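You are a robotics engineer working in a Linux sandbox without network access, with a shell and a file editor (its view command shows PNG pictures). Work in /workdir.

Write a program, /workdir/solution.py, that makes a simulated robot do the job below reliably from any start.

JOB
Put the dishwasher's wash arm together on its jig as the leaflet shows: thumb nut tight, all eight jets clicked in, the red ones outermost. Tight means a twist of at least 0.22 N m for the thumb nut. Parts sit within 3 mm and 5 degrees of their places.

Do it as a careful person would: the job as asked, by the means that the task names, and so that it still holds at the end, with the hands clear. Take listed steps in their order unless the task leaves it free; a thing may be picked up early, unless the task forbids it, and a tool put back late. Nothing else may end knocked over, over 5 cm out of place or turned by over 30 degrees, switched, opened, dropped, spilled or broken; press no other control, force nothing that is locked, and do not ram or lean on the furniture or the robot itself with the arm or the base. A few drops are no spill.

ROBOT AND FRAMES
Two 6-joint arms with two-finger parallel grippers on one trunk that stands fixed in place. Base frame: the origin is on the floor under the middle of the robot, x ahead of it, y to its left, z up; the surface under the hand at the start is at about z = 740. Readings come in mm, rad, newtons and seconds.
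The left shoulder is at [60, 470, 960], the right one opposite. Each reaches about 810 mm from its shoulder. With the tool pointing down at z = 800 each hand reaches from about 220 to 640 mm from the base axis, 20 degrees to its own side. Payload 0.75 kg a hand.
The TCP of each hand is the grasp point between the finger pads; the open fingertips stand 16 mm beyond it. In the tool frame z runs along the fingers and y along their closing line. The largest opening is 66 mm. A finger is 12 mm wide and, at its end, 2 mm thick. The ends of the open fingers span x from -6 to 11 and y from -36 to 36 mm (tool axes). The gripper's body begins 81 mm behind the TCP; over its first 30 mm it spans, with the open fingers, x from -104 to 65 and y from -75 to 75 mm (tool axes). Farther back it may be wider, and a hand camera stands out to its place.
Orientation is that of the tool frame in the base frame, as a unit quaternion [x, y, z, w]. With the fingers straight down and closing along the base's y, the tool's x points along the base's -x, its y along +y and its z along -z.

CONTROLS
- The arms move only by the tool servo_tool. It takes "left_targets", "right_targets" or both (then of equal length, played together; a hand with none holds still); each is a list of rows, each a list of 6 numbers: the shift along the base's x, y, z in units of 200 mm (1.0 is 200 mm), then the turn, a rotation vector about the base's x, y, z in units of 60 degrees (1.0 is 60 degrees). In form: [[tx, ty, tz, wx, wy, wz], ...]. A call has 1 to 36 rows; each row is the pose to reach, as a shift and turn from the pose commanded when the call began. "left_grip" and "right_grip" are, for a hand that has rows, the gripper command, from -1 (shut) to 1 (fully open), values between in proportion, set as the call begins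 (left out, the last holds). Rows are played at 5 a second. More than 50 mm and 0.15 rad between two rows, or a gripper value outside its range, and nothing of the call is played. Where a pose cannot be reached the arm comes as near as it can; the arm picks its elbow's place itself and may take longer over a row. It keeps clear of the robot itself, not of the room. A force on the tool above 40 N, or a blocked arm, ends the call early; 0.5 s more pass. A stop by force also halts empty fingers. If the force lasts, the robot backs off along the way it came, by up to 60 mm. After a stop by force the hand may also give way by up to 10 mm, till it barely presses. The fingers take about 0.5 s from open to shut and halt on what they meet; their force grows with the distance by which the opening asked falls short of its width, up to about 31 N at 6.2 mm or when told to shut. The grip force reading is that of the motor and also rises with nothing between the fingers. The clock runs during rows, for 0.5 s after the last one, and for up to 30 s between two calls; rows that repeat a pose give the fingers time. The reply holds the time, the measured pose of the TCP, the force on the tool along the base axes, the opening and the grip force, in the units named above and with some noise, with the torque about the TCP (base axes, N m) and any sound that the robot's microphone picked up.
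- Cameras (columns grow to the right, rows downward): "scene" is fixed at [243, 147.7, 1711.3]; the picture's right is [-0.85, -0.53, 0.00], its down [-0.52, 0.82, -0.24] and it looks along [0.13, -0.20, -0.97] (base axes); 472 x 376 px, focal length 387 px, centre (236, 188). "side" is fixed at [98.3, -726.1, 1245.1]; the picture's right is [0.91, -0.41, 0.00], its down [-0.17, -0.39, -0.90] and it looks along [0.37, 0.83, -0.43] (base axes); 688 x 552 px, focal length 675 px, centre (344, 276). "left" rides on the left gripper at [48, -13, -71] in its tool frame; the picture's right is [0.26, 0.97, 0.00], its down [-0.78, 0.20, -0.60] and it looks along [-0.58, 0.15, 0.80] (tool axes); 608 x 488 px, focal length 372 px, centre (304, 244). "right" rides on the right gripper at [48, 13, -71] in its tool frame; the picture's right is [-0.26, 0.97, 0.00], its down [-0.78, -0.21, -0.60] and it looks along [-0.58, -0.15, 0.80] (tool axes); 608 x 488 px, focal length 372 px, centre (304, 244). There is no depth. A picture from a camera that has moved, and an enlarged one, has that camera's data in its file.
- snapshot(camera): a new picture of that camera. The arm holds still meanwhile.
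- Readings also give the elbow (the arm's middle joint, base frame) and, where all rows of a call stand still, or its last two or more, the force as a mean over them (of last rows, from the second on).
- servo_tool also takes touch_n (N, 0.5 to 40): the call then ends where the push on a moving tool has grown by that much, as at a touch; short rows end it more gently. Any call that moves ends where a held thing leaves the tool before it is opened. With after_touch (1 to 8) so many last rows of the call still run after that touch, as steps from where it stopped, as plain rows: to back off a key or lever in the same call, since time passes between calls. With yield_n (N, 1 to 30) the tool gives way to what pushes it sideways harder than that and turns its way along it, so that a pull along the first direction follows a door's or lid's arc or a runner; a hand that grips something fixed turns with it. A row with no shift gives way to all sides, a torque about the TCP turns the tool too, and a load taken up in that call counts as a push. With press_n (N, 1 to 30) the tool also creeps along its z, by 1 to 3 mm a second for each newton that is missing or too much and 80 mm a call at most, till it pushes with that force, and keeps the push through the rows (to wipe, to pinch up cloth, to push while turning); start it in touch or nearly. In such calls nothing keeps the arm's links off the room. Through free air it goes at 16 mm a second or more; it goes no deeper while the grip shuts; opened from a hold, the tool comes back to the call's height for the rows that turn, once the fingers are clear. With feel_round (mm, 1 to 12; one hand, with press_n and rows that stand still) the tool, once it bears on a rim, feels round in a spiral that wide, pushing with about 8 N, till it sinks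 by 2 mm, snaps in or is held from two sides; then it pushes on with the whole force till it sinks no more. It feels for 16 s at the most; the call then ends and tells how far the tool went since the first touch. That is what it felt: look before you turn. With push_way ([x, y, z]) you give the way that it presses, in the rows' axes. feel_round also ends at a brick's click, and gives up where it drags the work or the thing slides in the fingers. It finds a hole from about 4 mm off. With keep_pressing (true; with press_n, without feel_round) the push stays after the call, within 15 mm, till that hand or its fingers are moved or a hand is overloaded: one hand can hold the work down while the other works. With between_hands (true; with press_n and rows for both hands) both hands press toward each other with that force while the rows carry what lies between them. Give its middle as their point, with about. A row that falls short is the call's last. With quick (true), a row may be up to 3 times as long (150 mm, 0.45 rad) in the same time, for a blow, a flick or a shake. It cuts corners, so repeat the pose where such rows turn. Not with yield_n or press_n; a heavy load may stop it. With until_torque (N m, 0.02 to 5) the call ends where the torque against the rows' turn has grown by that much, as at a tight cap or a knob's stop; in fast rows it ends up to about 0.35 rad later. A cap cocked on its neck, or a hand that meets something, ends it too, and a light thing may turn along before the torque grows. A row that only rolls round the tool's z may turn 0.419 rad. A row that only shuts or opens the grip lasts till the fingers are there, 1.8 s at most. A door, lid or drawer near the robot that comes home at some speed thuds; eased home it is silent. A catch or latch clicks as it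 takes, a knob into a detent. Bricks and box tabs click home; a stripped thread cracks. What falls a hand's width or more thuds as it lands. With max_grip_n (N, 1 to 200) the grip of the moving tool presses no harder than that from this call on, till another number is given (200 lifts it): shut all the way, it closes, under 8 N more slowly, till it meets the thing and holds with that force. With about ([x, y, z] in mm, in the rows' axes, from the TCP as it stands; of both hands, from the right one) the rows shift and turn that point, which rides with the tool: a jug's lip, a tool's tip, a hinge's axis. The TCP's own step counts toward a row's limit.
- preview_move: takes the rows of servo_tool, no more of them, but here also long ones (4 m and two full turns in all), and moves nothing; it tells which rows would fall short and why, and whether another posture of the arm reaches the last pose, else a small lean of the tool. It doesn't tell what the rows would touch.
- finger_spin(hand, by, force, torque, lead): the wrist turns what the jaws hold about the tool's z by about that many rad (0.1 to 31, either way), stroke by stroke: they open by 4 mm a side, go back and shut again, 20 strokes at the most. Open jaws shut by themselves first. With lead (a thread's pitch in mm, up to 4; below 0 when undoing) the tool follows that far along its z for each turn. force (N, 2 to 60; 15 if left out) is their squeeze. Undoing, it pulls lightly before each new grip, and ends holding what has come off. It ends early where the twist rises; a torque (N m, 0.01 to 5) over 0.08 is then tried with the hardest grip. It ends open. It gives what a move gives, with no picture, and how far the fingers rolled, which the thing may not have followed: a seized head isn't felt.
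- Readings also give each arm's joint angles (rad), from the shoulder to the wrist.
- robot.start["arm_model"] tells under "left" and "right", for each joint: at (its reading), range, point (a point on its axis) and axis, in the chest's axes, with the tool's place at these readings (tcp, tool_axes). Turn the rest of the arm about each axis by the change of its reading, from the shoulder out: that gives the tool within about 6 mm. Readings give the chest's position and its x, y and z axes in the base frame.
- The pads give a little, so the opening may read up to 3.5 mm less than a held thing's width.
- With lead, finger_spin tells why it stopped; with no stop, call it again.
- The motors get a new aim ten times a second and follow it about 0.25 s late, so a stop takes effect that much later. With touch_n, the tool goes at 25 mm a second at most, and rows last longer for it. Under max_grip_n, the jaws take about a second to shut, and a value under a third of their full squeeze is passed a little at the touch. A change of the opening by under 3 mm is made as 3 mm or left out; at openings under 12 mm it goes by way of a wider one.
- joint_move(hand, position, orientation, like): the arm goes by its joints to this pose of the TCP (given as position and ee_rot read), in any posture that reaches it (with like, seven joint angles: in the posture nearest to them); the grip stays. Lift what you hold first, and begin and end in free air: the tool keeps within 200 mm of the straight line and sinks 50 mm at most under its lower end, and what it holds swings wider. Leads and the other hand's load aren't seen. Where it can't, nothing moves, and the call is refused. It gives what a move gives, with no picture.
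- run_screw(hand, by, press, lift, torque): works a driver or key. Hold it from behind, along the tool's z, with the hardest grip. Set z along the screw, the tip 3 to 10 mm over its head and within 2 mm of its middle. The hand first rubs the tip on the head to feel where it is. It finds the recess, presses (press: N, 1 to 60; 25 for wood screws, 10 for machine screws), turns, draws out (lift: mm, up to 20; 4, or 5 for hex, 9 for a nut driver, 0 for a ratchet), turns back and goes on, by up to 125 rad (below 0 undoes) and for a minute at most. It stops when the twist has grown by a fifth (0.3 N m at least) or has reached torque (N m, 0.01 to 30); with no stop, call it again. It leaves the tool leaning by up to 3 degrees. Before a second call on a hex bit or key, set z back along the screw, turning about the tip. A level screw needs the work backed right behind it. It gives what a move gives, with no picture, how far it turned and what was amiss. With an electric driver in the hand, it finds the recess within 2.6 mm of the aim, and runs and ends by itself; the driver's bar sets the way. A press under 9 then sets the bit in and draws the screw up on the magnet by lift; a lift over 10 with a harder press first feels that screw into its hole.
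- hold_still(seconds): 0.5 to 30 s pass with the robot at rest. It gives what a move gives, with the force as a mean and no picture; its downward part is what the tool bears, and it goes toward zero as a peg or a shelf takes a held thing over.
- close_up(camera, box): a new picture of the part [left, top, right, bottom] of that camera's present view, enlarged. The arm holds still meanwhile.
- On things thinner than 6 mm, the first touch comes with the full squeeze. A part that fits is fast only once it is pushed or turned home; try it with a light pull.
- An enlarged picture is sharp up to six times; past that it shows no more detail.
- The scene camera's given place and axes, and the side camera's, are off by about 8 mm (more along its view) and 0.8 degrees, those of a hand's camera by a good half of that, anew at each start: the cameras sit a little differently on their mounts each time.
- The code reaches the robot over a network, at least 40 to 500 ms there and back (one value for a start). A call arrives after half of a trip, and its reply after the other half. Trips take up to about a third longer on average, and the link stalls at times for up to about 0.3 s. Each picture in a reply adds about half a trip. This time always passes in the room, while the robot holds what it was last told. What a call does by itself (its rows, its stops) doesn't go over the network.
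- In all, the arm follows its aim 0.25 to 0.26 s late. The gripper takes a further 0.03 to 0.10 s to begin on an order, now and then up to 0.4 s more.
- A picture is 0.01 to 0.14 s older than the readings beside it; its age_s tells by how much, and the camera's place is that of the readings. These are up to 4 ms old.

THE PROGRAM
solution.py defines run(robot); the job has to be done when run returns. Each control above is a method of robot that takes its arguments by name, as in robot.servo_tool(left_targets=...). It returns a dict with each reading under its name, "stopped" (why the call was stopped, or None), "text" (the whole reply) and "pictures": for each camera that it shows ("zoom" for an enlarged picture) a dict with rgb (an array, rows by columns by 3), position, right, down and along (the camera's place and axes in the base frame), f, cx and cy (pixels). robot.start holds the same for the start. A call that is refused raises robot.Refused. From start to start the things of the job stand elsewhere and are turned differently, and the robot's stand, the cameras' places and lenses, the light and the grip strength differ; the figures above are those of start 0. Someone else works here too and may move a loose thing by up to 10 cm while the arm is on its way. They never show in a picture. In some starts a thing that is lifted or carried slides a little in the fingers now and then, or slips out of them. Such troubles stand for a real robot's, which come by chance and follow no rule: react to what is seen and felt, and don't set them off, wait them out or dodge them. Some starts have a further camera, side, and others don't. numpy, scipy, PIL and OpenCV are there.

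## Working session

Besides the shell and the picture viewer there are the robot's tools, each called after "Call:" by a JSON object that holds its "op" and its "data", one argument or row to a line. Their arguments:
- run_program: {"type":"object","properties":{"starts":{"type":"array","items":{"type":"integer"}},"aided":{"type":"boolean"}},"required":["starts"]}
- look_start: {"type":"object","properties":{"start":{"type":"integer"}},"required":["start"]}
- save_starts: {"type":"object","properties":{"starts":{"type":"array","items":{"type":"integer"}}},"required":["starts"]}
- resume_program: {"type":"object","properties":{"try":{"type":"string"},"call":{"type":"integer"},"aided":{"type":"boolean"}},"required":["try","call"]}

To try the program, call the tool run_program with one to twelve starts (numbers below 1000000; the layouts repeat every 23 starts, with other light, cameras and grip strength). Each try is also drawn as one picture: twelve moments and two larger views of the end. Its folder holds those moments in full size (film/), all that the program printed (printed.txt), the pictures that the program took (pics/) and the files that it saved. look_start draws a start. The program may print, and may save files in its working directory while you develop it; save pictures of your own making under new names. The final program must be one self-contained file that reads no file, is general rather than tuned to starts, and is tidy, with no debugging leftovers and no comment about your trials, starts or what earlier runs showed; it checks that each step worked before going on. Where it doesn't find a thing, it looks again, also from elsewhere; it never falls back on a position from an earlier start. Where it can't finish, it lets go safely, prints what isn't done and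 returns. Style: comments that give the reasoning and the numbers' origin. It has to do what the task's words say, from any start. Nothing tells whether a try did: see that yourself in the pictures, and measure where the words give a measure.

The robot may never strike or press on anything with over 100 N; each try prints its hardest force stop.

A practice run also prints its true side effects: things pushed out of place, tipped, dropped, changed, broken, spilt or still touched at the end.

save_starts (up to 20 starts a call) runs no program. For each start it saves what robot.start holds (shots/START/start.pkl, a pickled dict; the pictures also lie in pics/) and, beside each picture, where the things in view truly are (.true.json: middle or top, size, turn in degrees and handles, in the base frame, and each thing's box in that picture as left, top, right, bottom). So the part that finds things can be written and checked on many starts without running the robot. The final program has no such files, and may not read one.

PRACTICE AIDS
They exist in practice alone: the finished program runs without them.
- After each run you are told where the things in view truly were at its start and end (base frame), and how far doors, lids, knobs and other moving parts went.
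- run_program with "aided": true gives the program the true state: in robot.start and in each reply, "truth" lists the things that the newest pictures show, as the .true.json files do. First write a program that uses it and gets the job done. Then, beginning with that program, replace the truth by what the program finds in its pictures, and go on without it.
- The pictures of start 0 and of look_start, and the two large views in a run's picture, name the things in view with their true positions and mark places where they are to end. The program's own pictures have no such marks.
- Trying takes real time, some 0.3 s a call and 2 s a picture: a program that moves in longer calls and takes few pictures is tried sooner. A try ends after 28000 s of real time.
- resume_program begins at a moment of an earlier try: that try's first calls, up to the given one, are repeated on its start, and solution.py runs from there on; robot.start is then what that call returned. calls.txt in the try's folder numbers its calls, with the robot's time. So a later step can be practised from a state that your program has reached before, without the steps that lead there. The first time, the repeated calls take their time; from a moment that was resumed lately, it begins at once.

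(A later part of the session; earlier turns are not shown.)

```bash
cd /workdir && cat src/p4_arm.py
```

```text
# ---------------------------------------------------------------- the arms

class Trouble(Exception):
    """A step didn't work out; whoever catches it looks again and tries anew."""


class Rethink(Trouble):
    """A closer look has spoilt a plan; the map is still good."""


def about(axis, angle):
    """Rotation matrices about x, y or z (0, 1, 2), for one angle or many."""
    angle = np.asarray(angle, float)
    R = np.zeros(angle.shape + (3, 3))
    i, j = (axis + 1) % 3, (axis + 2) % 3
    R[..., axis, axis] = 1
    R[..., i, i] = R[..., j, j] = np.cos(angle)
    R[..., j, i], R[..., i, j] = np.sin(angle), -np.sin(angle)
    return R


JOINTS = [0, 1, 3, 4, 5, 6]            # of the seven readings; the third joint doesn't move


class Kinematics:
    """Waist, shoulder, elbow and a wrist of three joints that meet in a point.

    The angles are: the arm's bearing, the upper arm's lean, the elbow's bend (0: straight),
    forearm roll, wrist pitch and tool roll. Sizes and ranges come from the robot's arm model."""

    def __init__(self, start, hand):
        model = start["arm_model"][hand]
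        shoulder, elbow, wrist = (np.array(model["point"][i]) for i in (1, 3, 5))
        self.shoulder = shoulder + start["chest position"]
        self.upper, self.fore = np.linalg.norm(elbow - shoulder), np.linalg.norm(wrist - elbow)
        self.tool = np.linalg.norm(model["tcp"] - wrist)
        crank = angle_between(elbow - shoulder, UP) * np.sign(model["at"][1] + 0.2) - model["at"][1]
        self.zero = np.array([0, crank, -crank, 0, 0, 0])
        mirror = np.sign(model["axis"][0][2])
        self.signs = np.array([mirror, 1, 1, mirror, 1, mirror])
        self.low, self.high = np.array(model["range"])[JOINTS].T + self.zero
        # A nearly straight elbow or wrist counts as an end, too: there the joints race for a small move,
        # and their friction reads as a large force.
        self.low[[2, 3, 4]], self.high[3] = (0.38, -2.2, 0.15), 2.2

    def from_readings(self, angles, position):
        """The angles as read (to 0.5 mrad), made finer by the position, which is read to 0.1 mm."""
        q = np.array(angles)[JOINTS] * self.signs + self.zero
        J = self.jacobian(q)[:3]
        return q + J.T @ np.linalg.solve(J @ J.T + 100 ** 2 * np.eye(3), position - self.forward(q)[0][:3, 3])

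    def forward(self, q):
        """The tool's pose, and a point on each joint's axis with that axis."""
        waist = about(2, q[0])
        fore = waist @ about(1, q[1] + q[2] - np.pi / 2)
        rolled = fore @ about(0, q[3])
        hand = rolled @ about(1, q[4]) @ about(0, q[5])
        elbow = self.shoulder + self.upper * (waist @ about(1, q[1]))[:, 2]
        wrist = elbow + self.fore * fore[:, 0]
        T = pose(wrist + self.tool * hand[:, 0], hand[:, ::-1] * [-1, 1, 1])
        return (T, np.array([self.shoulder, self.shoulder, elbow, wrist, wrist, wrist]),
                np.array([UP, waist[:, 1], waist[:, 1], fore[:, 0], rolled[:, 1], hand[:, 0]]))

    def jacobian(self, q):
        T, points, axes = self.forward(q)
        return np.vstack([np.cross(axes, T[:3, 3] - points).T, axes.T])

    def joints(self, T):
        """The angles for one tool pose or many, with the elbow up and the wrist pitched down."""
        R = T[..., :3, :3]
        v = T[..., :3, 3] - self.tool * R[..., 2] - self.shoulder
        far = np.linalg.norm(v, axis=-1)
        bend = np.arccos(np.clip((far ** 2 - self.upper ** 2 - self.fore ** 2) / (2 * self.upper * self.fore), -1, 1))
        lean = np.arccos(v[..., 2] / far) - np.arctan2(self.fore * np.sin(bend), self.upper + self.fore * np.cos(bend))
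        bearing = np.arctan2(v[..., 1], v[..., 0])
        fore = about(2, bearing) @ about(1, lean + bend - np.pi / 2)
        W = np.swapaxes(fore, -1, -2) @ (R[..., ::-1] * [1, 1, -1])
        return np.stack([bearing, lean, bend, np.arctan2(W[..., 1, 0], -W[..., 2, 0]),
                         np.arccos(np.clip(W[..., 0, 0], -1, 1)), np.arctan2(W[..., 0, 1], W[..., 0, 2])], axis=-1)

    def slack(self, q):
        """The least angle left to a joint's end."""
        return np.minimum(q - self.low, self.high - q).min(-1)

    def deck_room(self, q):
        """How far the hand is from the deck that the arms stand on. Previews of moves put the zone that
        the robot keeps out of at 122 mm before and 135 mm below the shoulders; 4 mm are added."""
        finger = FINGER_SKIN + 20 * Y_AXIS
        points = apply(self.forward(q)[0], np.vstack([BODY_SKIN, finger, finger * [1, -1, 1]]))
        return ((points - self.shoulder)[:, [0, 2]] - [126, -131]).max(1).min()


class Calibration:
    """Learns from pictures how the true tool pose differs from the one that the motors report.

    A Kalman filter over: an offset of each joint, of the tool, of the arm's foot, sag in
    proportion to reach, and a small rest that holds only near the posture where it was seen."""

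    SPREAD = np.r_[[0.02, 0.02, 0.02, 0.04, 0.04, 0.04], [2, 2, 2, 0.01, 0.01], [15, 15, 10, 0.012, 0.012],
                   [0.004, 0.004, 0.004], [0.4, 0.4, 0.4, 0.0015, 0.0015, 0.0015]]

    def __init__(self, kinematics):
        self.kinematics = kinematics
        self.x, self.P, self.last = np.zeros(len(self.SPREAD)), np.diag(self.SPREAD ** 2), None

    def kept(self, q):
        return 0.0 if self.last is None else np.exp(-np.linalg.norm(q - self.last) / 0.7)

    def effects(self, q):
        T, points, axes = self.kinematics.forward(q)
        p, R, J = T[:3, 3], T[:3, :3], self.kinematics.jacobian(q)
        foot = np.block([[np.eye(3), np.cross(np.eye(3)[:2], p - points[0]).T], [np.zeros((3, 3)), np.eye(3)[:, :2]]])
        lever = (np.cross(p - points, -UP) * axes).sum(1) / [1, 500, 300, 200, 200, 1]
        return np.hstack([J, np.kron(np.eye(2), R)[:, :5], foot, (J * lever)[:, [1, 2, 4]], np.eye(6)])

    def state_at(self, q):
        fade = np.r_[np.ones(len(self.x) - 6), np.full(6, self.kept(q))]
        return self.x * fade, self.P * np.outer(fade, fade) + np.diag((1 - fade ** 2) * self.SPREAD ** 2)

    def error(self, q):
        return self.effects(q) @ self.state_at(q)[0]

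    def rough_joints(self, tools):
        """The readings at which the tool truly has these poses (many at once), good to about 2 mm."""
        joints, tool, foot, sag = np.split(self.x, [6, 11, 16, 19])[:4]
        foot = shifted(turned_about(pose(), self.kinematics.shoulder, np.r_[foot[3:], 0]), foot[:3])
        q = self.kinematics.joints(inverse(foot) @ tools @ inverse(pose(tool[:3], turn(np.r_[tool[3:], 0]))))
        return q - joints - [0, sag[0], sag[1], 0, sag[2] / 2, 0]

    def doubt(self, q):
        """Covariance of the true tool pose."""
        A = self.effects(q)
        return A @ self.state_at(q)[1] @ A.T

    def loosen(self, share):
        """Takes back some of the trust in what was learnt."""
        self.P = self.P + np.diag((share * self.SPREAD) ** 2)

    def learn(self, q, change, covariance):
        """Takes in a fit that began at the expected pose, with doubt(q) as its prior."""
        A, (x, P) = self.effects(q), self.state_at(q)
        S = A @ P @ A.T
        gain = P @ A.T @ np.linalg.inv(S)
        self.x, self.P, self.last = x + gain @ change, P - gain @ (S - covariance) @ gain.T, q


def nominal_mount(hand):
    """The hand camera in the tool frame, as the robot's description gives it."""
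    s = 1 if hand == "right" else -1
    axes = [[-0.256 * s, 0.967, 0], [-0.776, -0.205 * s, -0.597], [-0.577, -0.153 * s, 0.802]]
    return pose([48, 12.7 * s, -71], Rotation.from_matrix(np.transpose(axes)).as_matrix())


# A joint stays put till its command leads it by about this much (rad; from slow moves to and fro).
PLAY = np.array([2.5, 16, 6, 2, 2, 3]) / 1000
LEAD = np.array([12, 40, 25, 15, 25, 15]) / 1000       # in free air it never leads by more
STIFFNESS = np.array([250, 275, 390, 61, 135, 40]) * 1000.0      # N mm a rad, from pushes on the jig
TOUCH = 4.5                            # N; in free air the joints' friction reads as up to 2.5
STILL = np.array([0.4, 1.5, 0.8, 2, 2, 4]) / 1000      # less than this is no move of a joint


def eased(rows):
    """Shares of a way, one a row, that start and end gently and go 1 / rows of it at the fastest."""
    n = int(np.pi / 2 * rows) + 1
    return 0.5 - 0.5 * np.cos(np.pi * np.arange(1, n + 1) / n)


class Arm:
    """One arm. All poses that go in and out are true ones, in the frame of the table's map."""

    def __init__(self, robot, hand):
        self.robot, self.hand, self.reply = robot, hand, robot.start
        self.kinematics = Kinematics(robot.start, hand)
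        self.calibration = Calibration(self.kinematics)
        self.mount, self.mount_support = nominal_mount(hand), 0.0
        self.lead = np.zeros(6)            # how far the command is ahead of the joints
        self.side = np.zeros(6)            # the way that each joint moved last
        self.held, self.hold, self.in_hand = None, None, None
        self.parked = self.calibrated = self.snapped = False

    # --- readings

    def reading(self, name):
        return self.reply[f"{self.hand}_{name}"]

    @property
    def gap(self):
        return self.reading("finger_gap")

    @property
    def q(self):
        return self.kinematics.from_readings(self.reading("joint angles"), self.reading("position"))

    @property
    def T(self):
        return self.pose_at(self.q)

    def pose_at(self, q):
        return nudged(self.kinematics.forward(q)[0], self.calibration.error(q))

    def joints_for(self, T):
        q = self.kinematics.joints(T)
        for _ in range(3):
            error = self.calibration.error(q)
            q = self.kinematics.joints(pose(T[:3, 3] - error[:3], turn(-error[3:]) @ T[:3, :3]))
        return q

    def holds(self):
        """Whether the fingers are still on the thing; the pads give by up to 3.5 mm."""
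        return self.held is not None and self.gap > self.hold.width - 5

    def masks(self):
        """What hides the bench from the hand's camera."""
        fingers = Thing("fingers", self.T, finger_shape(self.gap))
        return [fingers] + ([self.held.moved(self.T @ self.in_hand)] if self.held else [])

    # --- moving

    def send(self, commands, **options):
        """Plays joint commands as rows, from the command that stands; returns why it stopped, if so."""
        base = self.q + self.lead
        options = {f"{self.hand}_grip" if k == "grip" else k: v for k, v in options.items()}
        for i in range(0, len(commands), 20):
            start = self.kinematics.forward(base)[0]
            rows = [(step_between(start, self.kinematics.forward(c)[0]) / np.repeat([200, np.pi / 3], 3)).tolist()
                    for c in commands[i:i + 20]]
            self.reply = self.robot.servo_tool(**{f"{self.hand}_targets": rows}, **options)
            self.snapped |= any(line.startswith("heard") and "snap" in line for line in self.reply["text"].splitlines())
            if self.reply["stopped"]:
                self.lead = np.zeros(6)
                return self.reply["stopped"]
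            base = commands[i:i + 20][-1]
        self.lead = np.clip(base - self.q, -0.2, 0.2)
        return None

    def filled(self, commands):
        """The commands with others put in between, to keep each row within the robot's 50 mm and 0.15 rad."""
        out, waiting = [self.q + self.lead], commands[::-1]
        while waiting:
            step = step_between(self.kinematics.forward(out[-1])[0], self.kinematics.forward(waiting[-1])[0])
            n = int(max(np.linalg.norm(step[:3]) / 47, np.linalg.norm(step[3:]) / 0.14, np.abs(waiting[-1] - out[-1]).max() / 0.3))
            if n:
                waiting.append(out[-1] + (waiting[-1] - out[-1]) / (n + 1))
            else:
                out.append(waiting.pop())
        return out[1:]

    def play(self, path, wait=1, share=1.0, **options):
        """Moves through joint angles, one a row; returns why it stopped, if so.

        A joint that turns back is led through this share of its play."""
        if len(path) > 1:
            # The command isn't reported, and pressing moves it; this keeps the reckoning from drifting.
            self.lead = np.clip(self.lead, -LEAD, LEAD)
        before, side, commands = self.q, self.side, []
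        for q in path:
            side = np.where(np.abs(q - before) > STILL, np.sign(q - before), side)
            commands.append(q + self.lead + share * PLAY * (side - self.side))
            before = q
        stop = self.send(self.filled(commands + commands[-1:] * wait), **options)
        self.side = side
        return stop

    def follow(self, path, wait=1, share=1.0):
        stop = self.play(path, wait, share)
        if stop:
            raise Trouble(f"the {self.hand} arm was {stop}")

    def nearest_joints(self, T):
        return np.clip(self.joints_for(T), self.kinematics.low + 0.01, self.kinematics.high - 0.01)

    def line(self, start, T, mm=12.0, rad=0.07):
        """Joint angles along the straight way from start to T."""
        step = step_between(start, T)
        shares = eased(max(np.linalg.norm(step[:3]) / mm, np.linalg.norm(step[3:]) / rad))
        return [self.nearest_joints(nudged(start, step * share)) for share in shares]

    def sweep(self, start, q):
        """Joint angles along the straight way in joint space, at up to 40 mm or 0.13 rad a row."""
        rates = [self.kinematics.jacobian(start + share * (q - start)) @ (q - start) for share in (0.2, 0.5, 0.8)]
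        rows = max(max(np.linalg.norm(r[:3]) / 55, np.linalg.norm(r[3:]) / 0.17) for r in rates)
        return [start + share * (q - start) for share in eased(rows)]

    def move(self, T, mm=12.0):
        """Goes straight to T through free air; it ends some millimetres off."""
        self.follow(self.line(self.T, T, mm))

    def step(self, change):
        """A small step (see nudged). The joints' own jolts loosen them, so half the play is enough."""
        q, lead, side = self.q, self.lead, self.side
        weight = np.repeat([1, 40], 3)         # a degree of lean counts as 0.7 mm
        J = self.kinematics.jacobian(q) * weight[:, None]
        wanted, downward = np.linalg.solve(J, weight * change), np.linalg.solve(J, np.r_[-UP, 0, 0, 0])
        # On the way down the wrist makes a small correction rather than that the shoulder or elbow turn back.
        free = (PLAY < 0.005) | (wanted * downward > 0) | (np.abs(wanted) > 0.012) | (change[2] > 0)
        wanted[free], wanted[~free] = np.linalg.lstsq(J[:, free], weight * change, rcond=None)[0], 0
        self.follow([q + wanted], wait=0, share=0.5)
        stuck = (np.abs(self.q - q) < 2 * STILL) & (PLAY > 0.01)
        self.side = np.where(stuck, np.clip(side + (self.lead - lead) / PLAY, -1, 1), self.side)

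    def steer(self, T, drop):
        """One step toward T, down by drop at most. Each new aim is about 0.4 mm off at random, so
        the step takes out only 0.6 of the error; that holds the tool within about 0.6 mm of its line."""
        change = 0.6 * step_between(self.T, T)
        change[2] = max(1.25 * change[2], -drop)
        self.step(change)

    def reach(self, T, within=0.9, room=4.0, early=2.5):
        """Comes down to T, the last 22 mm less than room off its line; a touch up to early mm over T ends it.

        Fingers that land on something higher up are lifted off it and come down anew; if they keep landing
        only a little higher, it is the map's height that is off."""
        touch, bumps = np.clip(self.reading("wrist_force")[2] + 4, TOUCH + 2, 10), 0
        for _ in range(24):
            miss = step_between(self.T, T)
            aside, height, felt = np.hypot(*miss[:2]), -miss[2], self.reading("wrist_force")[2] > touch
            if aside < 1.5 * within and abs(height) < within or felt and height < early + 2 * bumps and aside < 3:
                break
            log('   r', miss[:3], np.array(self.reading('wrist_force')), (self.lead * 1000).round(), self.side)
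            if felt:
                bumps += 1
                self.move(shifted(self.T, 10 * UP), 5)
                if bumps > 2:
                    raise Rethink(f"the {self.hand} hand lands on something")
            else:
                lined_up = aside < min(1.5 + height / 4, max(0.8 * room, 0.9) + max(height - 22, 0) / 3)
                self.steer(T, 5.0 if lined_up else 1.0)
        log('reach', _, step_between(self.T, T) * [1, 1, 1, 57, 57, 57])
        if np.linalg.norm((self.T - T)[:3, 3]) > 3 + max(within, early + 2 * bumps):
            raise Trouble(f"the {self.hand} hand doesn't get to its place")

    def press(self, T, point, force, seated=-np.inf):
        """Goes down the vertical through T against up to that force at the point (tool frame), till a snap
        or till it bears on something less than seated mm over T. Then eases off; returns the hardest push.

        A command straight below would push sideways about as hard, so each joint gets its share of the load."""
        def loaded(load):
            return self.kinematics.jacobian(self.q).T @ np.r_[load, np.cross(self.T[:3, :3] @ point, load)] / STIFFNESS

        hardest = 0.0
        for count in range(40):
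            felt, miss = np.array(self.reading("wrist_force")), step_between(self.T, T)
            hardest, change = max(hardest, felt[2]), 0.4 * miss * [1, 1, 0, 1, 1, 1]
            if self.snapped or felt[2] > (TOUCH + 0.5 if -miss[2] < seated else force - 1.5) or miss[2] > 7:
                break
            if felt[2] < TOUCH - 1:
                self.step(change - np.r_[0, 0, np.clip(-miss[2] / 2, 2, 3 + 3 * count), 0, 0, 0])
            else:
                change[3:] += 0.008 * (-1) ** count * UP       # a slight twist to and fro frees a wedge
                steering = np.linalg.solve(self.kinematics.jacobian(self.q), change)
                more = min(force - felt[2], 6 if felt[2] < 20 else 4)
                if self.send(self.filled([self.q + self.lead + steering + loaded(np.r_[0.3 * felt[:2], -more])])):
                    return force
            log('press', state(self, T, True))
        # Fingers that open under a load rub along the thing, and spin it.
        for _ in range(4):
            self.send(self.filled([self.q + self.lead + loaded(0.75 * felt)]))
            felt = np.array(self.reading("wrist_force"))
            log('eased', state(self, T, True))
            if felt[2] < TOUCH - 2:
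                break
        return hardest

    def grip(self, gap, force=200, wait=4):
        """Asks for an opening (mm; 0 shuts with the given force) while the arm stays as it is."""
        self.send([self.q + self.lead] * wait, grip=float(np.clip(gap / 33 - 1, -1, 1)), max_grip_n=force)

    def view(self):
        return View(self.robot.snapshot(camera=self.hand)["pictures"][self.hand], self.T @ self.mount)

    def find_mount(self):
        """Finds where the camera sits on the hand, from the fingers' outlines at several openings."""
        # The camera is said to be off by some 5 mm, more along its view: these shifts span three times that.
        shifts = np.array(list(itertools.product(range(-16, 17), range(-16, 17), range(-24, 25, 3))), float)
        given, sights, scores, results = nominal_mount(self.hand), {}, 0.0, []
        for gap in (8, 22, 36, 50):
            self.grip(gap)
            view, fingers = self.view(), Thing("fingers", pose(), finger_shape(self.gap))
            view.T, sights[view] = given, [fingers]
            scores = scores + shift_scores(view, direction_field(view.image, 1, 2.5), fingers, shifts, 10)
        for _ in range(4):
            shift = shifts[scores.argmax()]
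            scores[np.linalg.norm((shifts - shift) * [1, 1, 0.5], axis=1) < 3.1] = -np.inf
            for view in sights:
                view.T = given @ pose(shift)
            support = fit(sights, {tuple(sights): np.diag([4, 4, 4, 0.008, 0.008, 0.008])}, WIDE[2:] + FINE)[0]
            results.append((np.mean([share for share, _ in support.values()]), view.T))
        log('mount', self.hand, [round(r[0], 2) for r in results], step_between(given, max(results, key=lambda r: r[0])[1]) * [1, 1, 1, 57, 57, 57])
        self.mount_support, self.mount = max(results + [(self.mount_support, self.mount)], key=lambda r: r[0])
```

```bash
cd /workdir && cat src/p6_bench.py src/p7_plan.py
```

```text
# ---------------------------------------------------------------- the map of the bench

class Bench:
    """Where everything is. The first survey sets the frame; the arms are calibrated against it."""

    def __init__(self, robot):
        self.robot, self.things, self.scene_camera, self.area = robot, [], None, AREA
        self.failures = []                 # tool poses at which something went wrong
        self.doubted = []                  # places at which a thing seemed to be missing

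    def all(self, *kinds, fitted=None):
        return [t for t in self.things if t.kind in kinds and fitted in (None, t.fitted)]

    def one(self, kind):
        if not self.all(kind):
            raise Trouble(f"the {kind} isn't in sight")
        return self.all(kind)[0]

    def missing(self):
        """The kinds of which the map has too few."""
        return [kind for kind in [*SEARCHES, *JETS] if len(self.all(kind)) < JETS.get(kind, 1)]

    def doubt(self, thing):
        """Whether this is the first time that the thing seems to be missing from that place."""
        self.doubted.append(thing.p)
        return all(np.linalg.norm(p - thing.p) > 5 for p in self.doubted[:-1])

    def freedom(self, thing, shift):
        """Likely errors of a thing's place in the map, for fit; None for what can't have moved."""
        if thing.kind == "jig":
            return None
        if thing.kind in JETS and not thing.fitted:
            return jet_freedom(thing, shift)
        if thing.kind in JETS:
            return loose(0.2, 0, 0.01, shift)
        if thing.kind in ROUND:
            return loose(shift, shift / 30, 0.02, 0.4)
        return loose(shift, shift / 150, 0.002, 0.3)

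    def survey(self, likely=(), view=None):
        """Finds all loose things anew with the scene camera. The arms have to be out of its way.

        likely lists (kind, goals, rises) to try first: up on the jig a thing shows beside its true place."""
        view = view or mosaic(self.robot, "scene", self.area)
        first = self.scene_camera is None
        if first:
            mat = find_mat(view)
            # Parts lie on the mat or close by; beyond it stand the leaflet and the next station.
            corners = apply(mat.T, mat.shape.corners)
            self.area = np.column_stack([corners.min(0)[:2] - [40, 40], corners.max(0)[:2] + [45, 190]])
            self.things = [mat]
        else:
            view.T = self.scene_camera
        before = self.things
        self.things = [t for t in before if t.fitted or t.kind in ("mat", "jig")]
        self.things += filter(None, [find_patch(view, "tray", self.area + [[-60, 0], [0, 120]], 20)])
        for kind, goals, rises in likely:
            if kind == "wash arm":             # over the forks it is free to swing round the spindle
                swung = [goals[0] @ pose(rise * UP, about(2, a * DEG)) for rise in rises for a in range(-90, 90)]
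                goals, rises = [best_match(view, kind, swung)], [0]
            self.things += filter(None, [self.find_in_place(view, kind, goals, rises)])
        self.search(view, before)
        if first:
            # The known sizes and the level bench correct the camera's height and tilt, and so the map's scale.
            free = {t: jet_freedom(t, 20) if t.kind in JETS else loose(20, 0.03) for t in self.things}
            fit({view: self.things}, {**free, (view,): SCENE_DOUBT})
            self.scene_camera = view.T

    def search(self, view, before=(), masks=()):
        """Adds to the map what it lacks and the view shows; before are places worth trying first."""
        for kind in SEARCHES:
            for old in [t for t in before if t.kind == kind and not self.all(kind)]:
                if fit({view: [old]}, {old: self.freedom(old, 1)}, FINE, self.things, masks)[0][old][0] > 0.7:
                    self.things.append(old)
            if not self.all(kind):
                self.things += filter(None, [find_thing(view, kind, self.area, self.things, masks)])
        for kind, count in JETS.items():
            mask = colour_mask(view, kind)
            for old in [t for t in before if t.kind == kind and not t.fitted][:count - len(self.all(kind))]:
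                # A hand's camera may have seen it better than this one can: it stays as mapped if it is still there.
                trial = old.moved(old.T)
                if (fit({view: [trial]}, {trial: loose(0.7)}, FINE, self.things)[0][trial][0] > 0.65
                        and colour_share(view, trial, mask)[0] > 0.8 and all(t.distance(old.p) > 4 for t in self.all(*JETS))):
                    self.things.append(old)
            self.things += find_jets(view, kind, self.area, self.things, masks)[:count - len(self.all(kind))]

    def find_in_place(self, view, kind, goals, rises, masks=()):
        """A thing of this kind that sits in one of these places, or is stuck so far over it; else None."""
        best, best_score, mask = None, 0.55, colour_mask(view, kind)
        # Stuck part way down the bush, the wash arm may lean by 3 degrees.
        freedom = loose(0.4, 0.008, 0.025, 1.5) if kind == "wash arm" else loose(0.4, 0, 0.015, 1.5)
        for thing in (Thing(kind, shifted(goal, rise * UP)) for rise in rises for goal in goals):
            share, count = fit({view: [thing]}, {thing: freedom}, (4,) + FINE, self.things, masks)[0][thing]
            share *= min(1, colour_share(view, thing, mask, masks)[0] / 0.5)
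            if count > 15 and share > best_score:
                best, best_score = thing, share
            if best_score > 0.72:
                break
        log('in place', kind, best_score, best and best.p - goals[0][:3, 3], best and angle_between(best.axis, UP) / DEG, view=view, things=[best] if best else [], masks=masks)
        return best

    def refind(self, view, jet, reach, masks):
        """The jet that the view shows within reach of where this one is mapped, and its support; else None and 0."""
        others = [t for t in self.things if t is not jet]
        found = find_jets(view, jet.kind, np.column_stack([jet.p[:2] - reach, jet.p[:2] + reach]), others, masks)
        if not found:
            return None, 0.0
        nearest = min(found, key=lambda t: np.linalg.norm(t.p - jet.p))
        return nearest, fit({view: [nearest]}, {}, FINE[-1:], others, masks)[0][nearest][0]

    def mend(self, view, support, masks):
        """Corrects the loose jets that a hand's picture shows clearly otherwise. From afar, or half hidden,
        a jet may be taken for one that stands, or that lies the other way round."""
        for jet in self.all(*JETS, fitted=False):
            share, count = support.get(jet, (1, 0))
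            if share < 0.55 and count > 20:
                seen, better = self.refind(view, jet, 20, masks)
                if better > max(share + 0.2, 0.7):
                    log('mended', jet.kind, jet.p, share, better, step_between(jet.T, seen.T)[:3], angle_between(jet.axis, seen.axis) / DEG)
                    jet.T, support[jet] = seen.T, (better, count)

    def look(self, arm, focus=None):
        """Takes a picture with the hand's camera, learns from it where the hand truly is, and, with a
        thing in focus, where that thing is. Returns the view and each thing's support in it."""
        view, q, expected = arm.view(), arm.q, arm.T
        masks, nominal = arm.masks(), view.T
        things = [t for t in self.things if t is not arm.held]
        poses, results = {t: t.T for t in things}, []
        for attempt in range(3):
            basis = np.linalg.cholesky(arm.calibration.doubt(q))
            basis[:3] += np.cross(basis[3:].T, nominal[:3, 3] - expected[:3, 3]).T
            # How far, as an angle at the camera, the bench may be from where it is expected in the picture.
            depth = nominal[2, 3] - TABLE + 50
            unsure = np.linalg.norm(basis[3:]) + np.linalg.norm(basis[:3]) / depth
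            view.T = nominal
            starts = [nominal] if unsure < 0.03 else rough_camera_poses(view, things, masks, min(2 * unsure, 0.2))
            if results and unsure > 0.1:
                # Near things alone may agree under a wrong pose: swing the best one so far round them.
                best = max(results, key=lambda r: r[0])[1]
                starts = [turned_about(best, apply(best, depth * UP), s * attempt * 0.04 * best[:3, k])
                          for s in (-1, 1) for k in range(3)]
            for view.T in starts or [nominal]:
                free = {t: self.freedom(t, 2.0 if t is focus else 0.2 if t.fitted else 0.7) for t in things}
                free = {(view,): basis, **{t: b for t, b in free.items() if b is not None}}
                support, doubts = fit({view: things}, free, FINE if unsure < 0.008 else WIDE, masks=masks)
                # The thing in focus may have been moved, which says nothing against the camera's pose.
                share, count = np.array([s for t, s in support.items() if t is not focus or s[0] > 0.4]).T
                results.append(((share * count).sum() / (count.sum() + 20), view.T, doubts[view, ], support,
                                {t: t.T for t in things}))
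                for t in things:
                    t.T = poses[t]
            score, view.T, doubt, support, seen = max(results, key=lambda r: r[0])
            log('look', arm.hand, 'unsure %.3f score %.2f' % (unsure, score), step_between(expected, view.T @ inverse(arm.mount)) * [1, 1, 1, 57, 57, 57], view=view, things=[t.moved(seen[t]) for t in things] if seen else [], masks=masks)
            if score > (0.5 if unsure < 0.1 else 0.6):
                break
            if unsure < 0.03 and sum(n for t, (_, n) in support.items() if t is not focus) < 90:
                view.T = nominal           # too little of the bench is in view to learn from
                return view, support
            arm.calibration.loosen(0.15 * (attempt + 1))
        else:
            raise Trouble(f"the {arm.hand} hand's picture doesn't match the map")
        actual = view.T @ inverse(arm.mount)
        shift = np.eye(6)
        shift[:3, 3:] = np.cross(np.eye(3), actual[:3, 3] - view.T[:3, 3]).T
        arm.calibration.learn(q, step_between(expected, actual), shift @ doubt @ shift.T)
        if focus:
            focus.T = seen[focus]
        self.mend(view, support, masks)
        return view, support

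    # --- room for the hand

    def clearance(self, T, gap, skip=(), held=None, reach=0.0, standin=None):
        """Least distance (mm) between the hand at T and everything else; its body counts 6 mm larger.

        held are further points in the tool frame, standin a further thing; up to x = reach there is room."""
        finger = FINGER_SKIN + [0, gap / 2, 0]
        parts = [finger, finger * [1, -1, 1], BODY_SKIN] + ([] if held is None else [held])
        points = apply(T, np.vstack(parts))
        extra = np.repeat([0, 0, 6, 0][:len(parts)], [len(p) for p in parts])
        height = points[:, 2] - TABLE
        (_, far), (_, left) = self.area
        # A fingertip may brush the bench. The leaflet leans back from the mat's far edge by over 15 degrees;
        # the next station's parts are under 180 mm high.
        room = np.minimum.reduce([3 * height - 2 * extra, max(far - 45, reach) + 0.27 * height - points[:, 0],
                                  np.maximum(left - 20 - points[:, 1], height - 180)])
        least = (room - extra).min()
        low = height < 140
        points, extra = points[low], extra[low]
        for thing in [t for t in self.things if t not in skip and t.kind != "mat"] + ([standin] if standin else []):
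            local = apply(inverse(thing.T), points)
            near = ((local > thing.shape.low - 25) & (local < thing.shape.high + 25)).all(1)
            if near.any():
                least = min(least, (thing.distance(points[near]) - extra[near]).min())
        return least


# ---------------------------------------------------------------- choosing how to hold and where to go

GOOD, BEARABLE = 4.5, 16.0             # costs of plans: one to take as it is, the worst to take at all


class Hold:
    """A way to hold a thing: the tool's z and y and the point between the fingers, in the thing's frame.

    The fingers' inner faces converge, so they grip with their ends; these reach depth past the point.
    width is the least that they close to on it, span what they have to pass on the way down."""

    def __init__(self, point, depth, z, y, width, cost, final=True, span=None):
        R = axes_along(z, y)
        self.in_hand = inverse(pose(point - R @ [FINGER_X, 0, 16 - depth], R))
        self.width, self.span, self.cost = width, span or width, cost
        self.final = final                 # the thing can be fitted in this hold

    def become(self, in_hand):
        """This hold, as it has turned out."""
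        hold = copy.copy(self)
        hold.in_hand = in_hand
        return hold


def slanted(lean):
    return np.array([np.sin(lean * DEG), 0, -np.cos(lean * DEG)])


def round_holds(height, width, turns=(0,), most=55):
    """Holds on an upright cylinder, from above or leaning by up to most degrees."""
    return [Hold(height * UP, 3 - lean / 30, R @ slanted(lean), s * R @ Y_AXIS, width, (lean / 35) ** 2)
            for lean in range(0, most + 1, 5) for s in (-1, 1) for R in [turn(a * DEG * UP) for a in turns]]


# A lying jet taken at 45 degrees from its tip's side stands upright once the hand leans 45 degrees the other
# way. The other holds only serve to lay it out for that: round the head, or end to end. Close to the bench
# the hand can lean by 52 degrees one way and 38 the other, which is just enough to lay down one that stands.
JET_HOLDS = ([Hold(2 * UP, 2.5, slanted(45), -Y_AXIS, 2 * JET_RADIUS, 0.0)]
             + [Hold(0 * UP, 3, slanted(90 + lean), s * Y_AXIS, 2 * JET_RADIUS, abs(lean) / 90, False)
                for lean in (-52, -45, -38, -30, -15, 0, 15, 30, 38, 45, 52) for s in (-1, 1)]
             + [Hold(-2.5 * UP, 3, X_AXIS, s * UP, JET_TIP - JET_END, 2.0, False) for s in (-1, 1)])
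# A nut that has fallen boss up is taken in these holds and stood on its rim, from where it can be taken aright.
TURNING_HOLDS = [Hold(11 * UP, 1.5, slanted(180 - lean), s * Y_AXIS, 34, 1.0, False) for lean in (38, 45, 52) for s in (-1, 1)]
HOLDS = {"bush": round_holds(19, 18, most=70), "thrust ring": round_holds(7.5, 32),
         "thumb nut": round_holds(13.5, 34) + TURNING_HOLDS,
         "wash arm": round_holds(25, 31.6, range(0, 180, 15)), "blue jet": JET_HOLDS, "red jet": JET_HOLDS}


def odd_holds(bench, arms, jet):
    """The best of many random pinches, askew or on the stem, for a jet in a corner or at the end of the reach.

    Leaning by 53 degrees, the hand's camera just clears the bench."""
    random, skin, rated = np.random.default_rng(len(bench.failures)), jet.shape.skin(2), []
    for _ in range(40000):
        yaw, tilt, lean = random.uniform(-1, 1, 3) * [180, 20, 53] * DEG
        R = about(2, yaw) @ about(0, tilt) @ about(1, lean) @ np.diag([-1, 1, -1])
        point = random.choice([0, 0, 3, -3, JET_END + 3.5]) * UP
        tool = pose(apply(jet.T, point) - R @ [FINGER_X, 0, 13], R)
        slack, arm = max(((a.kinematics.slack(a.calibration.rough_joints(tool)), a) for a in arms), key=lambda s: s[0])
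        if slack < 0.03:
            continue
        _, y, z = axes = R.T @ jet.T[:3, :3]
        across = np.array([p[1] for p in (skin - point) @ axes.T if abs(p[0]) < 7 and p[2] < 3])
        # Askew between the fingers it may turn or slip out; even then it has come out of its corner.
        hold = Hold(point + y * (across.max() + across.min()) / 2, 3, z, y, 9, 2.2 + 4 * abs(y[2]) * np.hypot(*y[:2]),
                    False, np.ptp(across))
        room = bench.clearance(jet.T @ inverse(hold.in_hand), hold.span + 7, [jet], reach=jet.p[0] + 25, standin=jet)
        rated.append((hold.cost + 0.3 / (slack + 0.05) + 6 * R[2, 1] ** 2 + 3 / max(room, 1e-3) ** 1.5, hold))
        if len(rated) > 2500:
            break
    return [hold for _, hold in sorted(rated, key=lambda r: r[0])[:12]]


def alike(kind):
    """The turns about its own z that leave a thing as it is."""
    return np.array([pose(R=about(2, a * DEG)) for a in range(0, 360, 180 if kind == "wash arm" else 15)])


class Stand:
    """Where a thing is taken or set down: its pose T, the tool's pose, the opening to come or go with
    and the room that the hand has there."""

    def __init__(self, cost=np.inf, T=None, tool=None, gap=None, room=0.0):
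        self.cost, self.T, self.tool, self.gap, self.room = cost, T, tool, gap, room


def back_off(tool):
    """The pose from which the hand's camera has a close view of what the fingers are about to meet."""
    return shifted(tool, 22 * UP - 20 * tool[:3, 2])


def lookout(arm, tool, point):
    """A pose farther back, from which the camera looks down on the point and sees its surroundings."""
    z = tool[:3, 2]
    # With the camera on the lower side of a leaning hand the view is nearly level: straighten up for it.
    pitch = unit(np.cross(z, -UP)) * max(0, -0.7 * tool[2, 0])
    for share in (1, 0.7, 0.4, 0):
        T = turned_about(shifted(tool, 22 * UP - 55 * z), point, share * pitch)
        q = arm.joints_for(T)
        if arm.kinematics.slack(q) > 0.03 and arm.kinematics.deck_room(q) > 0:
            return T
    return shifted(back_off(tool), 20 * UP)


def best_stand(bench, arm, hold, thing, places, limit, near=None, charges=0.0):
    """The best way for this arm to have the thing at one of these poses in this hold, if it costs under limit.

    near is a tool pose from which it shouldn't turn far; charges are further costs, one for each place."""
    turns = alike(thing.kind)
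    poses = (np.array(places)[:, None] @ turns).reshape(-1, 4, 4)
    tools = poses @ inverse(hold.in_hand)
    q = arm.calibration.rough_joints(tools)
    slack = arm.kinematics.slack(q)
    # Near a joint's end there is no room for corrections; a rolled forearm yields to the side;
    # a level closing line grips most evenly.
    costs = (0.3 / (np.abs(slack) + 0.05) + 0.1 * q[:, 3] ** 2 + 6 * tools[:, 2, 1] ** 2
             + np.repeat(np.broadcast_to(charges, len(places)), len(turns)))
    costs[(slack < 0.03) | ((tools[:, 2, :3] @ BODY_CORNERS.T).min(1) + tools[:, 2, 3] < TABLE + 6)] = np.inf
    if near is not None:
        costs += 3 * (3 - np.einsum("nij,ij->n", tools[:, :3, :3], near[:3, :3]))
    for failed in bench.failures:              # what went wrong once is better tried another way
        costs += 1.5 * (np.linalg.norm(tools[:, :3] - failed[:3], axis=1) < [0.35, 0.35, 0.35, 12]).all(1)
    best = Stand(limit)
    for i in np.argsort(costs):
        if costs[i] >= best.cost:
            break
        costs[i] += 12 / max(arm.kinematics.deck_room(q[i]), 1e-3) ** 1.2
        for side in (7, 4.5, 2.5) if costs[i] < best.cost else ():
            gap, reach = hold.span + 2 * side, poses[i, 0, 3] + 25
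            room = bench.clearance(tools[i], gap, [thing], reach=reach, standin=thing.moved(poses[i]))
            cost = costs[i] + 3 / max(room, 1e-3) ** 1.5
            if cost < best.cost and all(bench.clearance(way, gap, [thing], reach=reach) > min(room, 1)
                                        for way in (shifted(tools[i], 12 * UP), back_off(tools[i]))):
                best = Stand(cost, poses[i], tools[i], gap, room)
            if room > side - 1.5 or room < -6:
                break
    return best if best.T is not None else Stand()


class Plan:
    def __init__(self, arm, thing, hold, pick, place):
        self.arm, self.thing, self.hold, self.pick, self.place = arm, thing, hold, pick, place
        self.cost = hold.cost + pick.cost + place.cost


def best_plan(bench, arms, things, holds, places, limit, charges=0.0):
    """The cheapest way to bring one of the things to one of the poses, or None; with no poses, to take one."""
    best = None
    for hold, arm in itertools.product(sorted(holds, key=lambda h: h.cost), arms):
        room = (best.cost if best else limit) - hold.cost
        if room < np.min(charges) + 0.2:
            break
        pick, thing = min(((best_stand(bench, arm, hold, t, [t.T], room - np.min(charges)), t) for t in things),
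                          key=lambda option: option[0].cost)
        if pick.T is not None:
            place = best_stand(bench, arm, hold, thing, places, room - pick.cost, charges=charges) if places else Stand(0)
            if pick.cost + place.cost < room:
                best = Plan(arm, thing, hold, pick, place)
    return best


def fitting_plan(bench, arms, things, goals, limit):
    return best_plan(bench, arms, things, [h for h in HOLDS[things[0].kind] if h.final], goals, limit)


def exposure(bench, thing, points):
    """A cost for carrying the thing to these points. What slips out rolls some 100 mm, more from higher up,
    so the way should be short and end well inside the bench's open edges (the near and the right one)."""
    inside = (points[..., :2] - bench.area[:, 0] - 25).min(-1)
    return np.linalg.norm((points - thing.p)[..., :2], axis=-1) / 180 + np.maximum(130 - inside, 0) / 70


def free_spots(bench, thing, also=()):
    """Points on the mat with room round them, the roomiest, handiest and safest first."""
    mat = bench.one("mat")
    points = apply(mat.T, [[x, y, 0] for x in range(-220, 221, 20) for y in range(-150, 151, 20)])
    room = np.min([t.distance(points + z * UP) for t in [*bench.things, *also] for z in (3, 45)
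                   if t is not thing and t is not mat], axis=0)
    shoulder = np.hypot(points[:, 0] - 60, np.abs(points[:, 1]) - 470)
    # From 330 to 560 mm off a shoulder the hand can point straight down as well as lean.
    worth = (np.minimum(room, 55) - 0.3 * np.maximum(np.abs(shoulder - 445) - 115, 0)
             - 0.3 * np.maximum(320 - points[:, 0], 0) - 15 * exposure(bench, thing, points))
    spots = []
    for i in np.argsort(-worth):
        if room[i] > 28 and all(np.linalg.norm(points[i] - s) > 35 for s in spots):
            spots.append(points[i])
    return spots[:12]


def resting_poses(thing, spot):
    """Ways to lay the thing at this spot: upright, but a jet or an overturned nut on its side."""
    if thing.kind not in JETS and thing.axis[2] > -0.7:
        return [pose(spot)]
    return [lying(thing.kind, spot + thing.shape.high[0] * UP, yaw * DEG).T for yaw in range(0, 360, 30)]


def effort(bench, arms, thing):
    """What it costs just to take the thing, in any hold."""
    plan = best_plan(bench, arms, [thing], HOLDS[thing.kind], [], BEARABLE)
    return plan.cost if plan else BEARABLE


def restaging_plan(bench, arms, thing, goals, later):
    """A plan to lay the thing where it can be taken well for a goal, once the bench is as in later.

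    Its cost counts the onward plan's, too. At a higher charge any roomy spot will do as a first stage."""
    places, charges, now = [], [], thing.moved(thing.T)
    for spot in free_spots(bench, thing, later.things):
        for thing.T in resting_poses(thing, spot):
            onward = fitting_plan(later, arms, [thing], goals, GOOD)
            if onward or np.linalg.norm(now.p - spot) > 60:
                places.append(thing.T)
                charges.append((onward.cost if onward else GOOD + 2) + exposure(bench, now, spot))
        thing.T = now.T
    if not places:
        return None
    best = best_plan(bench, arms, [thing], HOLDS[thing.kind], places, 2 * BEARABLE, charges)
    if thing.kind in JETS and (not best or best.hold.cost + best.pick.cost > GOOD + 0.5):
        holds = odd_holds(bench, arms, thing)
        best = best_plan(bench, arms, [thing], holds, places, best.cost if best else 3 * BEARABLE, charges) or best
    return best


def pushing_plan(bench, arms, bar, goals):
    """A plan to push the wash arm along by one end, to where its boss can be taken. Its pick and place
    are where the fingers begin and end."""
    best, now, others = None, bar.T, [t for t in bench.things if t is not bar and t.kind != "mat"]
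    tips = Thing("fingertips", pose(), Shape().box((0, 0.1), (0, 0.1), (0, 0.1)))
    for way in (-1, 1):
        for length in (45, 70, 100):
            bar.T = now @ pose(way * length * X_AXIS)
            if min(t.distance(apply(bar.T, bar.shape.skin(8))).min() for t in others) < 4:
                break
            onward, back = fitting_plan(bench, arms, [bar], goals, BEARABLE), (now - bar.T)[:3, 3]
            tips.T = bar.T @ pose(way * (bar.shape.low[0] - 14) * X_AXIS)
            plan = onward and best_plan(bench, arms, [tips], round_holds(9, 0), [], BEARABLE)
            if plan and all(bench.clearance(shifted(plan.pick.tool, share * back), 0, [bar], reach=bar.p[0] + 25) > 2
                            for share in np.linspace(0, 1, 8)):
                plan.pick, plan.place = Stand(tool=shifted(plan.pick.tool, back)), plan.pick
                plan.thing, plan.cost = bar, plan.cost / 2 + onward.cost
                best = plan if not best or plan.cost < best.cost else best
    bar.T = now
    return best
```

```bash
cd /workdir && cat src/p8_moves.py
```

```text
# ---------------------------------------------------------------- taking, carrying and setting down

class Hands:
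    """The two arms at the bench. One works at a time; the other rests folded in front of the trunk."""

    def __init__(self, robot):
        self.bench = Bench(robot)
        self.arms = [Arm(robot, hand) for hand in ("left", "right")]

    def way(self, arm, T=None, q=None):
        """Joint angles up from here, across with room to spare and down to pose T (or on to the angles q)."""
        held = apply(arm.in_hand, arm.held.shape.skin(8)) if arm.held else None
        here = arm.T
        # The lower a thing is carried, the less far it rolls if it slips out.
        for height in (38, 50, 65, 80, 100, 115, 130, 150, 180, 220) if arm.held else (60, 100, 130, 170, 220):
            up, over = (shifted(P, max(TABLE + height - P[2, 3], 0) * UP) for P in (here, here if T is None else T))
            path = arm.line(here, up, 25) if up[2, 3] > here[2, 3] else [arm.q]
            across = arm.sweep(path[-1], arm.nearest_joints(over) if q is None else q)
            spare = 12 + 2 * np.sqrt(np.trace(arm.calibration.doubt(across[-1])[:3, :3]))
            checked = across + [(a + b) / 2 for a, b in zip(across, across[1:])]
            if not self.bench.things or all(
                    self.bench.clearance(arm.pose_at(c), arm.gap, [arm.held], held, max(up[0, 3], over[0, 3]) + 40)
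                    > np.clip(0.2 * height, 12, spare) and arm.kinematics.deck_room(c) > 0 for c in checked):
                break
        return path + across + (arm.line(over, T, 20) if T is not None and over[2, 3] > T[2, 3] else [])

    def park(self, arm):
        if not arm.parked:
            bearing = -1.5 if arm.hand == "left" else 1.5
            arm.follow(self.way(arm, q=np.array([bearing, -0.1, 1.6, 0, 1.64, 0])))
            arm.parked = True

    def travel(self, arm, T):
        for other in self.arms:
            if other is not arm:
                self.park(other)
        arm.parked = False
        unsure = np.sqrt(np.trace(arm.calibration.doubt(arm.joints_for(T))[:3, :3]))
        safe = TABLE + min(40 + 10 * unsure, 120)
        if unsure > 3 and T[2, 3] < safe:      # in a posture not seen before, look before going low
            arm.follow(self.way(arm, shifted(T, (safe - T[2, 3]) * UP)))
            self.bench.look(arm)
        arm.follow(self.way(arm, T))

    def survey(self, likely=()):
        for arm in self.arms:
            self.park(arm)
        self.bench.survey(likely)

    def outlooks(self, arm, point):
        """Poses that look toward a point from three sides and, the hand rolled over, from above.
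        They are high enough for an arm that is still 30 mm off."""
        shoulder = arm.kinematics.shoulder
        bearing, far = np.arctan2(*(point - shoulder)[1::-1]), min(np.hypot(*(point - shoulder)[:2]), 600)
        for ahead, height, lean, aside, roll in ((-40, 220, 20, 0, 0), (-40, 160, 35, 30, 60),
                                                 (-40, 160, 35, -30, -60), (65, 160, 40, 0, -150)):
            z = np.sin(lean * DEG) * heading(bearing + aside * DEG) - np.cos(lean * DEG) * UP
            yield pose(np.r_[shoulder[:2], TABLE + height] + (far + ahead) * heading(bearing),
                       axes_along(z, heading(bearing + (aside + 90) * DEG)) @ turn(roll * DEG * UP))

    def calibrate(self, arm):
        outlooks = list(self.outlooks(arm, self.bench.one("jig").p))
        for T in outlooks:                     # against another background the fingers may stand out better
            if arm.mount_support < 0.88:
                self.travel(arm, T)
                arm.find_mount()
        if arm.mount_support < 0.6:
            raise Trouble(f"the {arm.hand} fingers aren't seen clearly")
        for T in outlooks:
            self.travel(arm, T)
            self.bench.look(arm)
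        arm.calibrated = True

    def locate(self, arm, thing):
        """Looks down on a thing that is about to be taken, and at whether the rest is still as mapped."""
        view, support = self.bench.look(arm, thing)
        share, count = support.pop(thing)
        log('locate', thing.kind, share, count, [(t.kind, round(s, 2), n) for t, (s, n) in support.items() if s < 0.45 and n > 15])
        for other, (agreeing, shown) in support.items():
            if agreeing < 0.2 and shown > 40 and not other.fitted and self.bench.doubt(other):
                raise Trouble(f"the {other.kind} has been moved")
        others, masks = [t for t in self.bench.things if t is not thing], arm.masks()
        if thing.kind in ROUND:
            # From afar it doesn't show whether a part that was dropped is leaning or boss up.
            seen, score = any_way_up(view, thing.kind, thing.ball()[0], others, masks)
            log('any way', score, angle_between(seen.axis, UP) / DEG, angle_between(seen.axis, thing.axis) / DEG, view=view, things=[seen], masks=masks)
            if score > 0.55 and (share < 0.55 or angle_between(seen.axis, thing.axis) > 8 * DEG):
                thing.T, share = seen.T, score
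        if thing.kind in JETS:
            # From afar a jet may have been taken the wrong way round, and it may have rolled since.
            guesses = [thing.moved(thing.T), thing.moved(thing.T @ pose(-3 * UP, turn(np.pi * Y_AXIS)))]
            if share < 0.7 or best_jet(view, guesses, colour_mask(view, thing.kind), others, masks) is not guesses[0]:
                seen = self.bench.refind(view, thing, 70, masks)[0]
                if not seen:
                    raise Trouble(f"a {thing.kind} isn't where it was")
                log('refound', step_between(thing.T, seen.T)[:3], angle_between(thing.axis, seen.axis) / DEG, view=view, things=[seen], masks=masks)
                thing.T = seen.T
        elif share < 0.55 or count < 15:
            raise Trouble(f"the {thing.kind} isn't where it was")

    def see_held(self, arm, view=None):
        """Finds how the thing sits in the fingers, which may have let it slide or swing, or lost it."""
        thing, view = arm.held, view or arm.view()
        if not arm.holds():
            raise Trouble(f"the {thing.kind} isn't in the fingers")
        view.T, fingers = arm.mount, [Thing("fingers", pose(), finger_shape(arm.gap + 1))]
        pivot, results = np.array([FINGER_X, 0, 14]), []
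        # A squat, round part hardly shows a tilt of a few degrees; it is taken to stay much as it was.
        turns = np.diag([0.008, 0.02, 0.008] if thing.kind in ROUND else [0.03, 0.1, 0.03])
        # Mostly it has hardly moved; a narrow search comes first, which edges in the background can't lead astray.
        for swing, scale, spreads in [(0, 0.3, FINE)] + [(swing, 1, WIDE) for swing in (0, 12, -12, 25, -25)]:
            guess = thing.moved(turned_about(arm.in_hand, pivot, swing * DEG * Y_AXIS))
            basis = np.block([[np.diag([2, 0.4, 2]), np.cross(turns, guess.p - pivot).T], [np.zeros((3, 3)), turns]])
            share = fit({view: [guess]}, {guess: scale * basis}, spreads, masks=fingers)[0][guess][0]
            results.append((share + 0.05 * (scale < 1), guess.T))
            if share > 0.75:
                break
        share, T = max(results, key=lambda r: r[0])
        log('held', thing.kind, [round(r[0], 2) for r in results], step_between(arm.in_hand, T) * [1, 1, 1, 57, 57, 57], view=view, things=[thing.moved(T)], masks=fingers)
        if share > 0.45:
            arm.in_hand = T
        elif arm.hold.final:
            raise Trouble(f"the {thing.kind} isn't seen in the fingers")

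    def pick(self, plan):
        arm, thing, hold, stand = plan.arm, plan.thing, plan.hold, plan.pick

        def anew():
            better = best_stand(self.bench, arm, hold, thing, [thing.T], max(2 * plan.pick.cost + 1, GOOD), stand.tool)
            if better.T is None:
                self.bench.failures.append(stand.tool)
                raise Rethink(f"the {thing.kind} can't be taken as it lies")
            return better

        arm.grip(stand.gap, wait=1)
        self.travel(arm, lookout(arm, stand.tool, thing.p))
        self.locate(arm, thing)
        stand = anew()
        arm.move(back_off(stand.tool), 18)
        share, count = self.bench.look(arm, thing)[1][thing]
        log('close', share, count)
        if share < 0.5:
            raise Rethink(f"the {thing.kind} isn't where it was")
        stand = anew()
        if abs(arm.gap - stand.gap) > 2:
            arm.grip(stand.gap)
        arm.move(shifted(stand.tool, (14 if stand.room > 4 else 28) * UP))
        self.bench.failures.append(stand.tool)
        arm.reach(stand.tool, room=stand.room)
        arm.grip(0)
        log('gripped', arm.gap, arm.reading('grasp_force'))
        arm.held, arm.hold = thing, hold
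        # Closing centres the thing between the fingers.
        arm.in_hand = inverse(arm.T) @ stand.T
        arm.in_hand[1, 3] = hold.in_hand[1, 3]
        self.lift(arm)
        self.see_held(arm)
        self.bench.failures.pop()

    def draw_out(self, arm, farthest=np.inf):
        """Shifts the held thing level to where nothing is over it, and no farther than that from the shoulder."""
        here, thing = arm.T, arm.held
        held, small = apply(arm.in_hand, thing.shape.skin(4)), self.bench.all(*JETS, *ROUND, fitted=False)

        def strain(shift):
            return (max(np.hypot(*(here[:3, 3] + shift - arm.kinematics.shoulder)[:2]) - farthest, 0) / 15) ** 2

        def room(shift, skip=()):
            way = [*np.linspace(3 * UP, shift + 3 * UP, int(np.linalg.norm(shift) / 15) + 3)[1:]]
            return min(self.bench.clearance(shifted(here, s), arm.gap, [thing, *skip], held, here[0, 3] + 40)
                       for s in way + [shift + z * UP for z in (14, 26, 40, 55)])

        def cost(shift):
            # Small loose parts may be brushed aside if need be; nothing else may.
            return 0.03 * np.linalg.norm(shift) + strain(shift) - min(room(shift), 3) - 2 * min(room(shift, small), 0)

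        out = np.zeros(3)
        if room(out) < 0 or strain(out) > 1:
            shifts = [length * heading(a * np.pi / 12) for length in (8, 16, 26, 40, 60, 85, 110) for a in range(24)]
            out = min([out] + [s for s in shifts if strain(s) <= strain(out)
                               and arm.kinematics.slack(arm.joints_for(shifted(here, s))) > 0.03], key=cost)
            log('way out', out, room(out), strain(0 * out), strain(out))
            arm.move(shifted(here, out + 4 * UP), 6)

    def lift(self, arm):
        self.draw_out(arm)
        arm.move(shifted(arm.T, 30 * UP), 8)
        if arm.held.kind == "wash arm":
            # From some 690 mm off the shoulder on, that motor stalls under this load.
            self.draw_out(arm, 650)

    def let_go(self, arm, gap):
        """Opens, notes where the thing is and lifts the fingers off it."""
        arm.held.T, arm.held, here = arm.T @ arm.in_hand, None, arm.T
        if gap > arm.gap + 7:
            arm.grip(arm.gap + 3.2)            # barely open, the fingers keep a jet from rolling off
        arm.grip(gap, wait=2)
        arm.move(shifted(here, 30 * UP), 8)

    def stand_for_held(self, arm, places, near=None):
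        """The best of the places for the held thing as it now sits in the fingers."""
        best = best_stand(self.bench, arm, arm.hold.become(arm.in_hand), arm.held, places, BEARABLE, near)
        if best.T is None:
            raise Trouble(f"the {arm.held.kind} has shifted too far in the fingers")
        return best

    def set_down(self, arm, places, near=None):
        """Lays the held thing down at one of the places."""
        thing, stand = arm.held, self.stand_for_held(arm, places, near)
        self.travel(arm, shifted(stand.tool, 16 * UP))
        self.see_held(arm, self.bench.look(arm)[0])
        stand = self.stand_for_held(arm, [stand.T], stand.tool)
        arm.reach(stand.tool, 1.2, early=8)
        self.let_go(arm, stand.gap)
        thing.T = pose(np.r_[thing.p[:2], stand.T[2, 3]], stand.T[:3, :3])

    def put_aside(self, arm):
        """Gets the hand free without letting anything fall."""
        if arm.holds():
            thing = arm.held
            spots = [] if thing.kind == "wash arm" else free_spots(self.bench, thing)
            try:
                self.set_down(arm, [T for spot in spots for T in resting_poses(thing, spot)] + [thing.T])
            except Trouble:
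                if arm.holds():
                    # It sits askew in the fingers: bring it as near to the mat as the hand can go.
                    tool = pose(np.r_[(spots + [thing.p])[0][:2] - (arm.T @ arm.in_hand - arm.T)[:2, 3], TABLE], arm.T[:3, :3])
                    while self.bench.clearance(tool, arm.gap, [thing], apply(arm.in_hand, thing.shape.corners)) < 3:
                        tool = shifted(tool, UP)
                    self.travel(arm, tool)
        arm.grip(arm.gap + 12)
        arm.held = None
```

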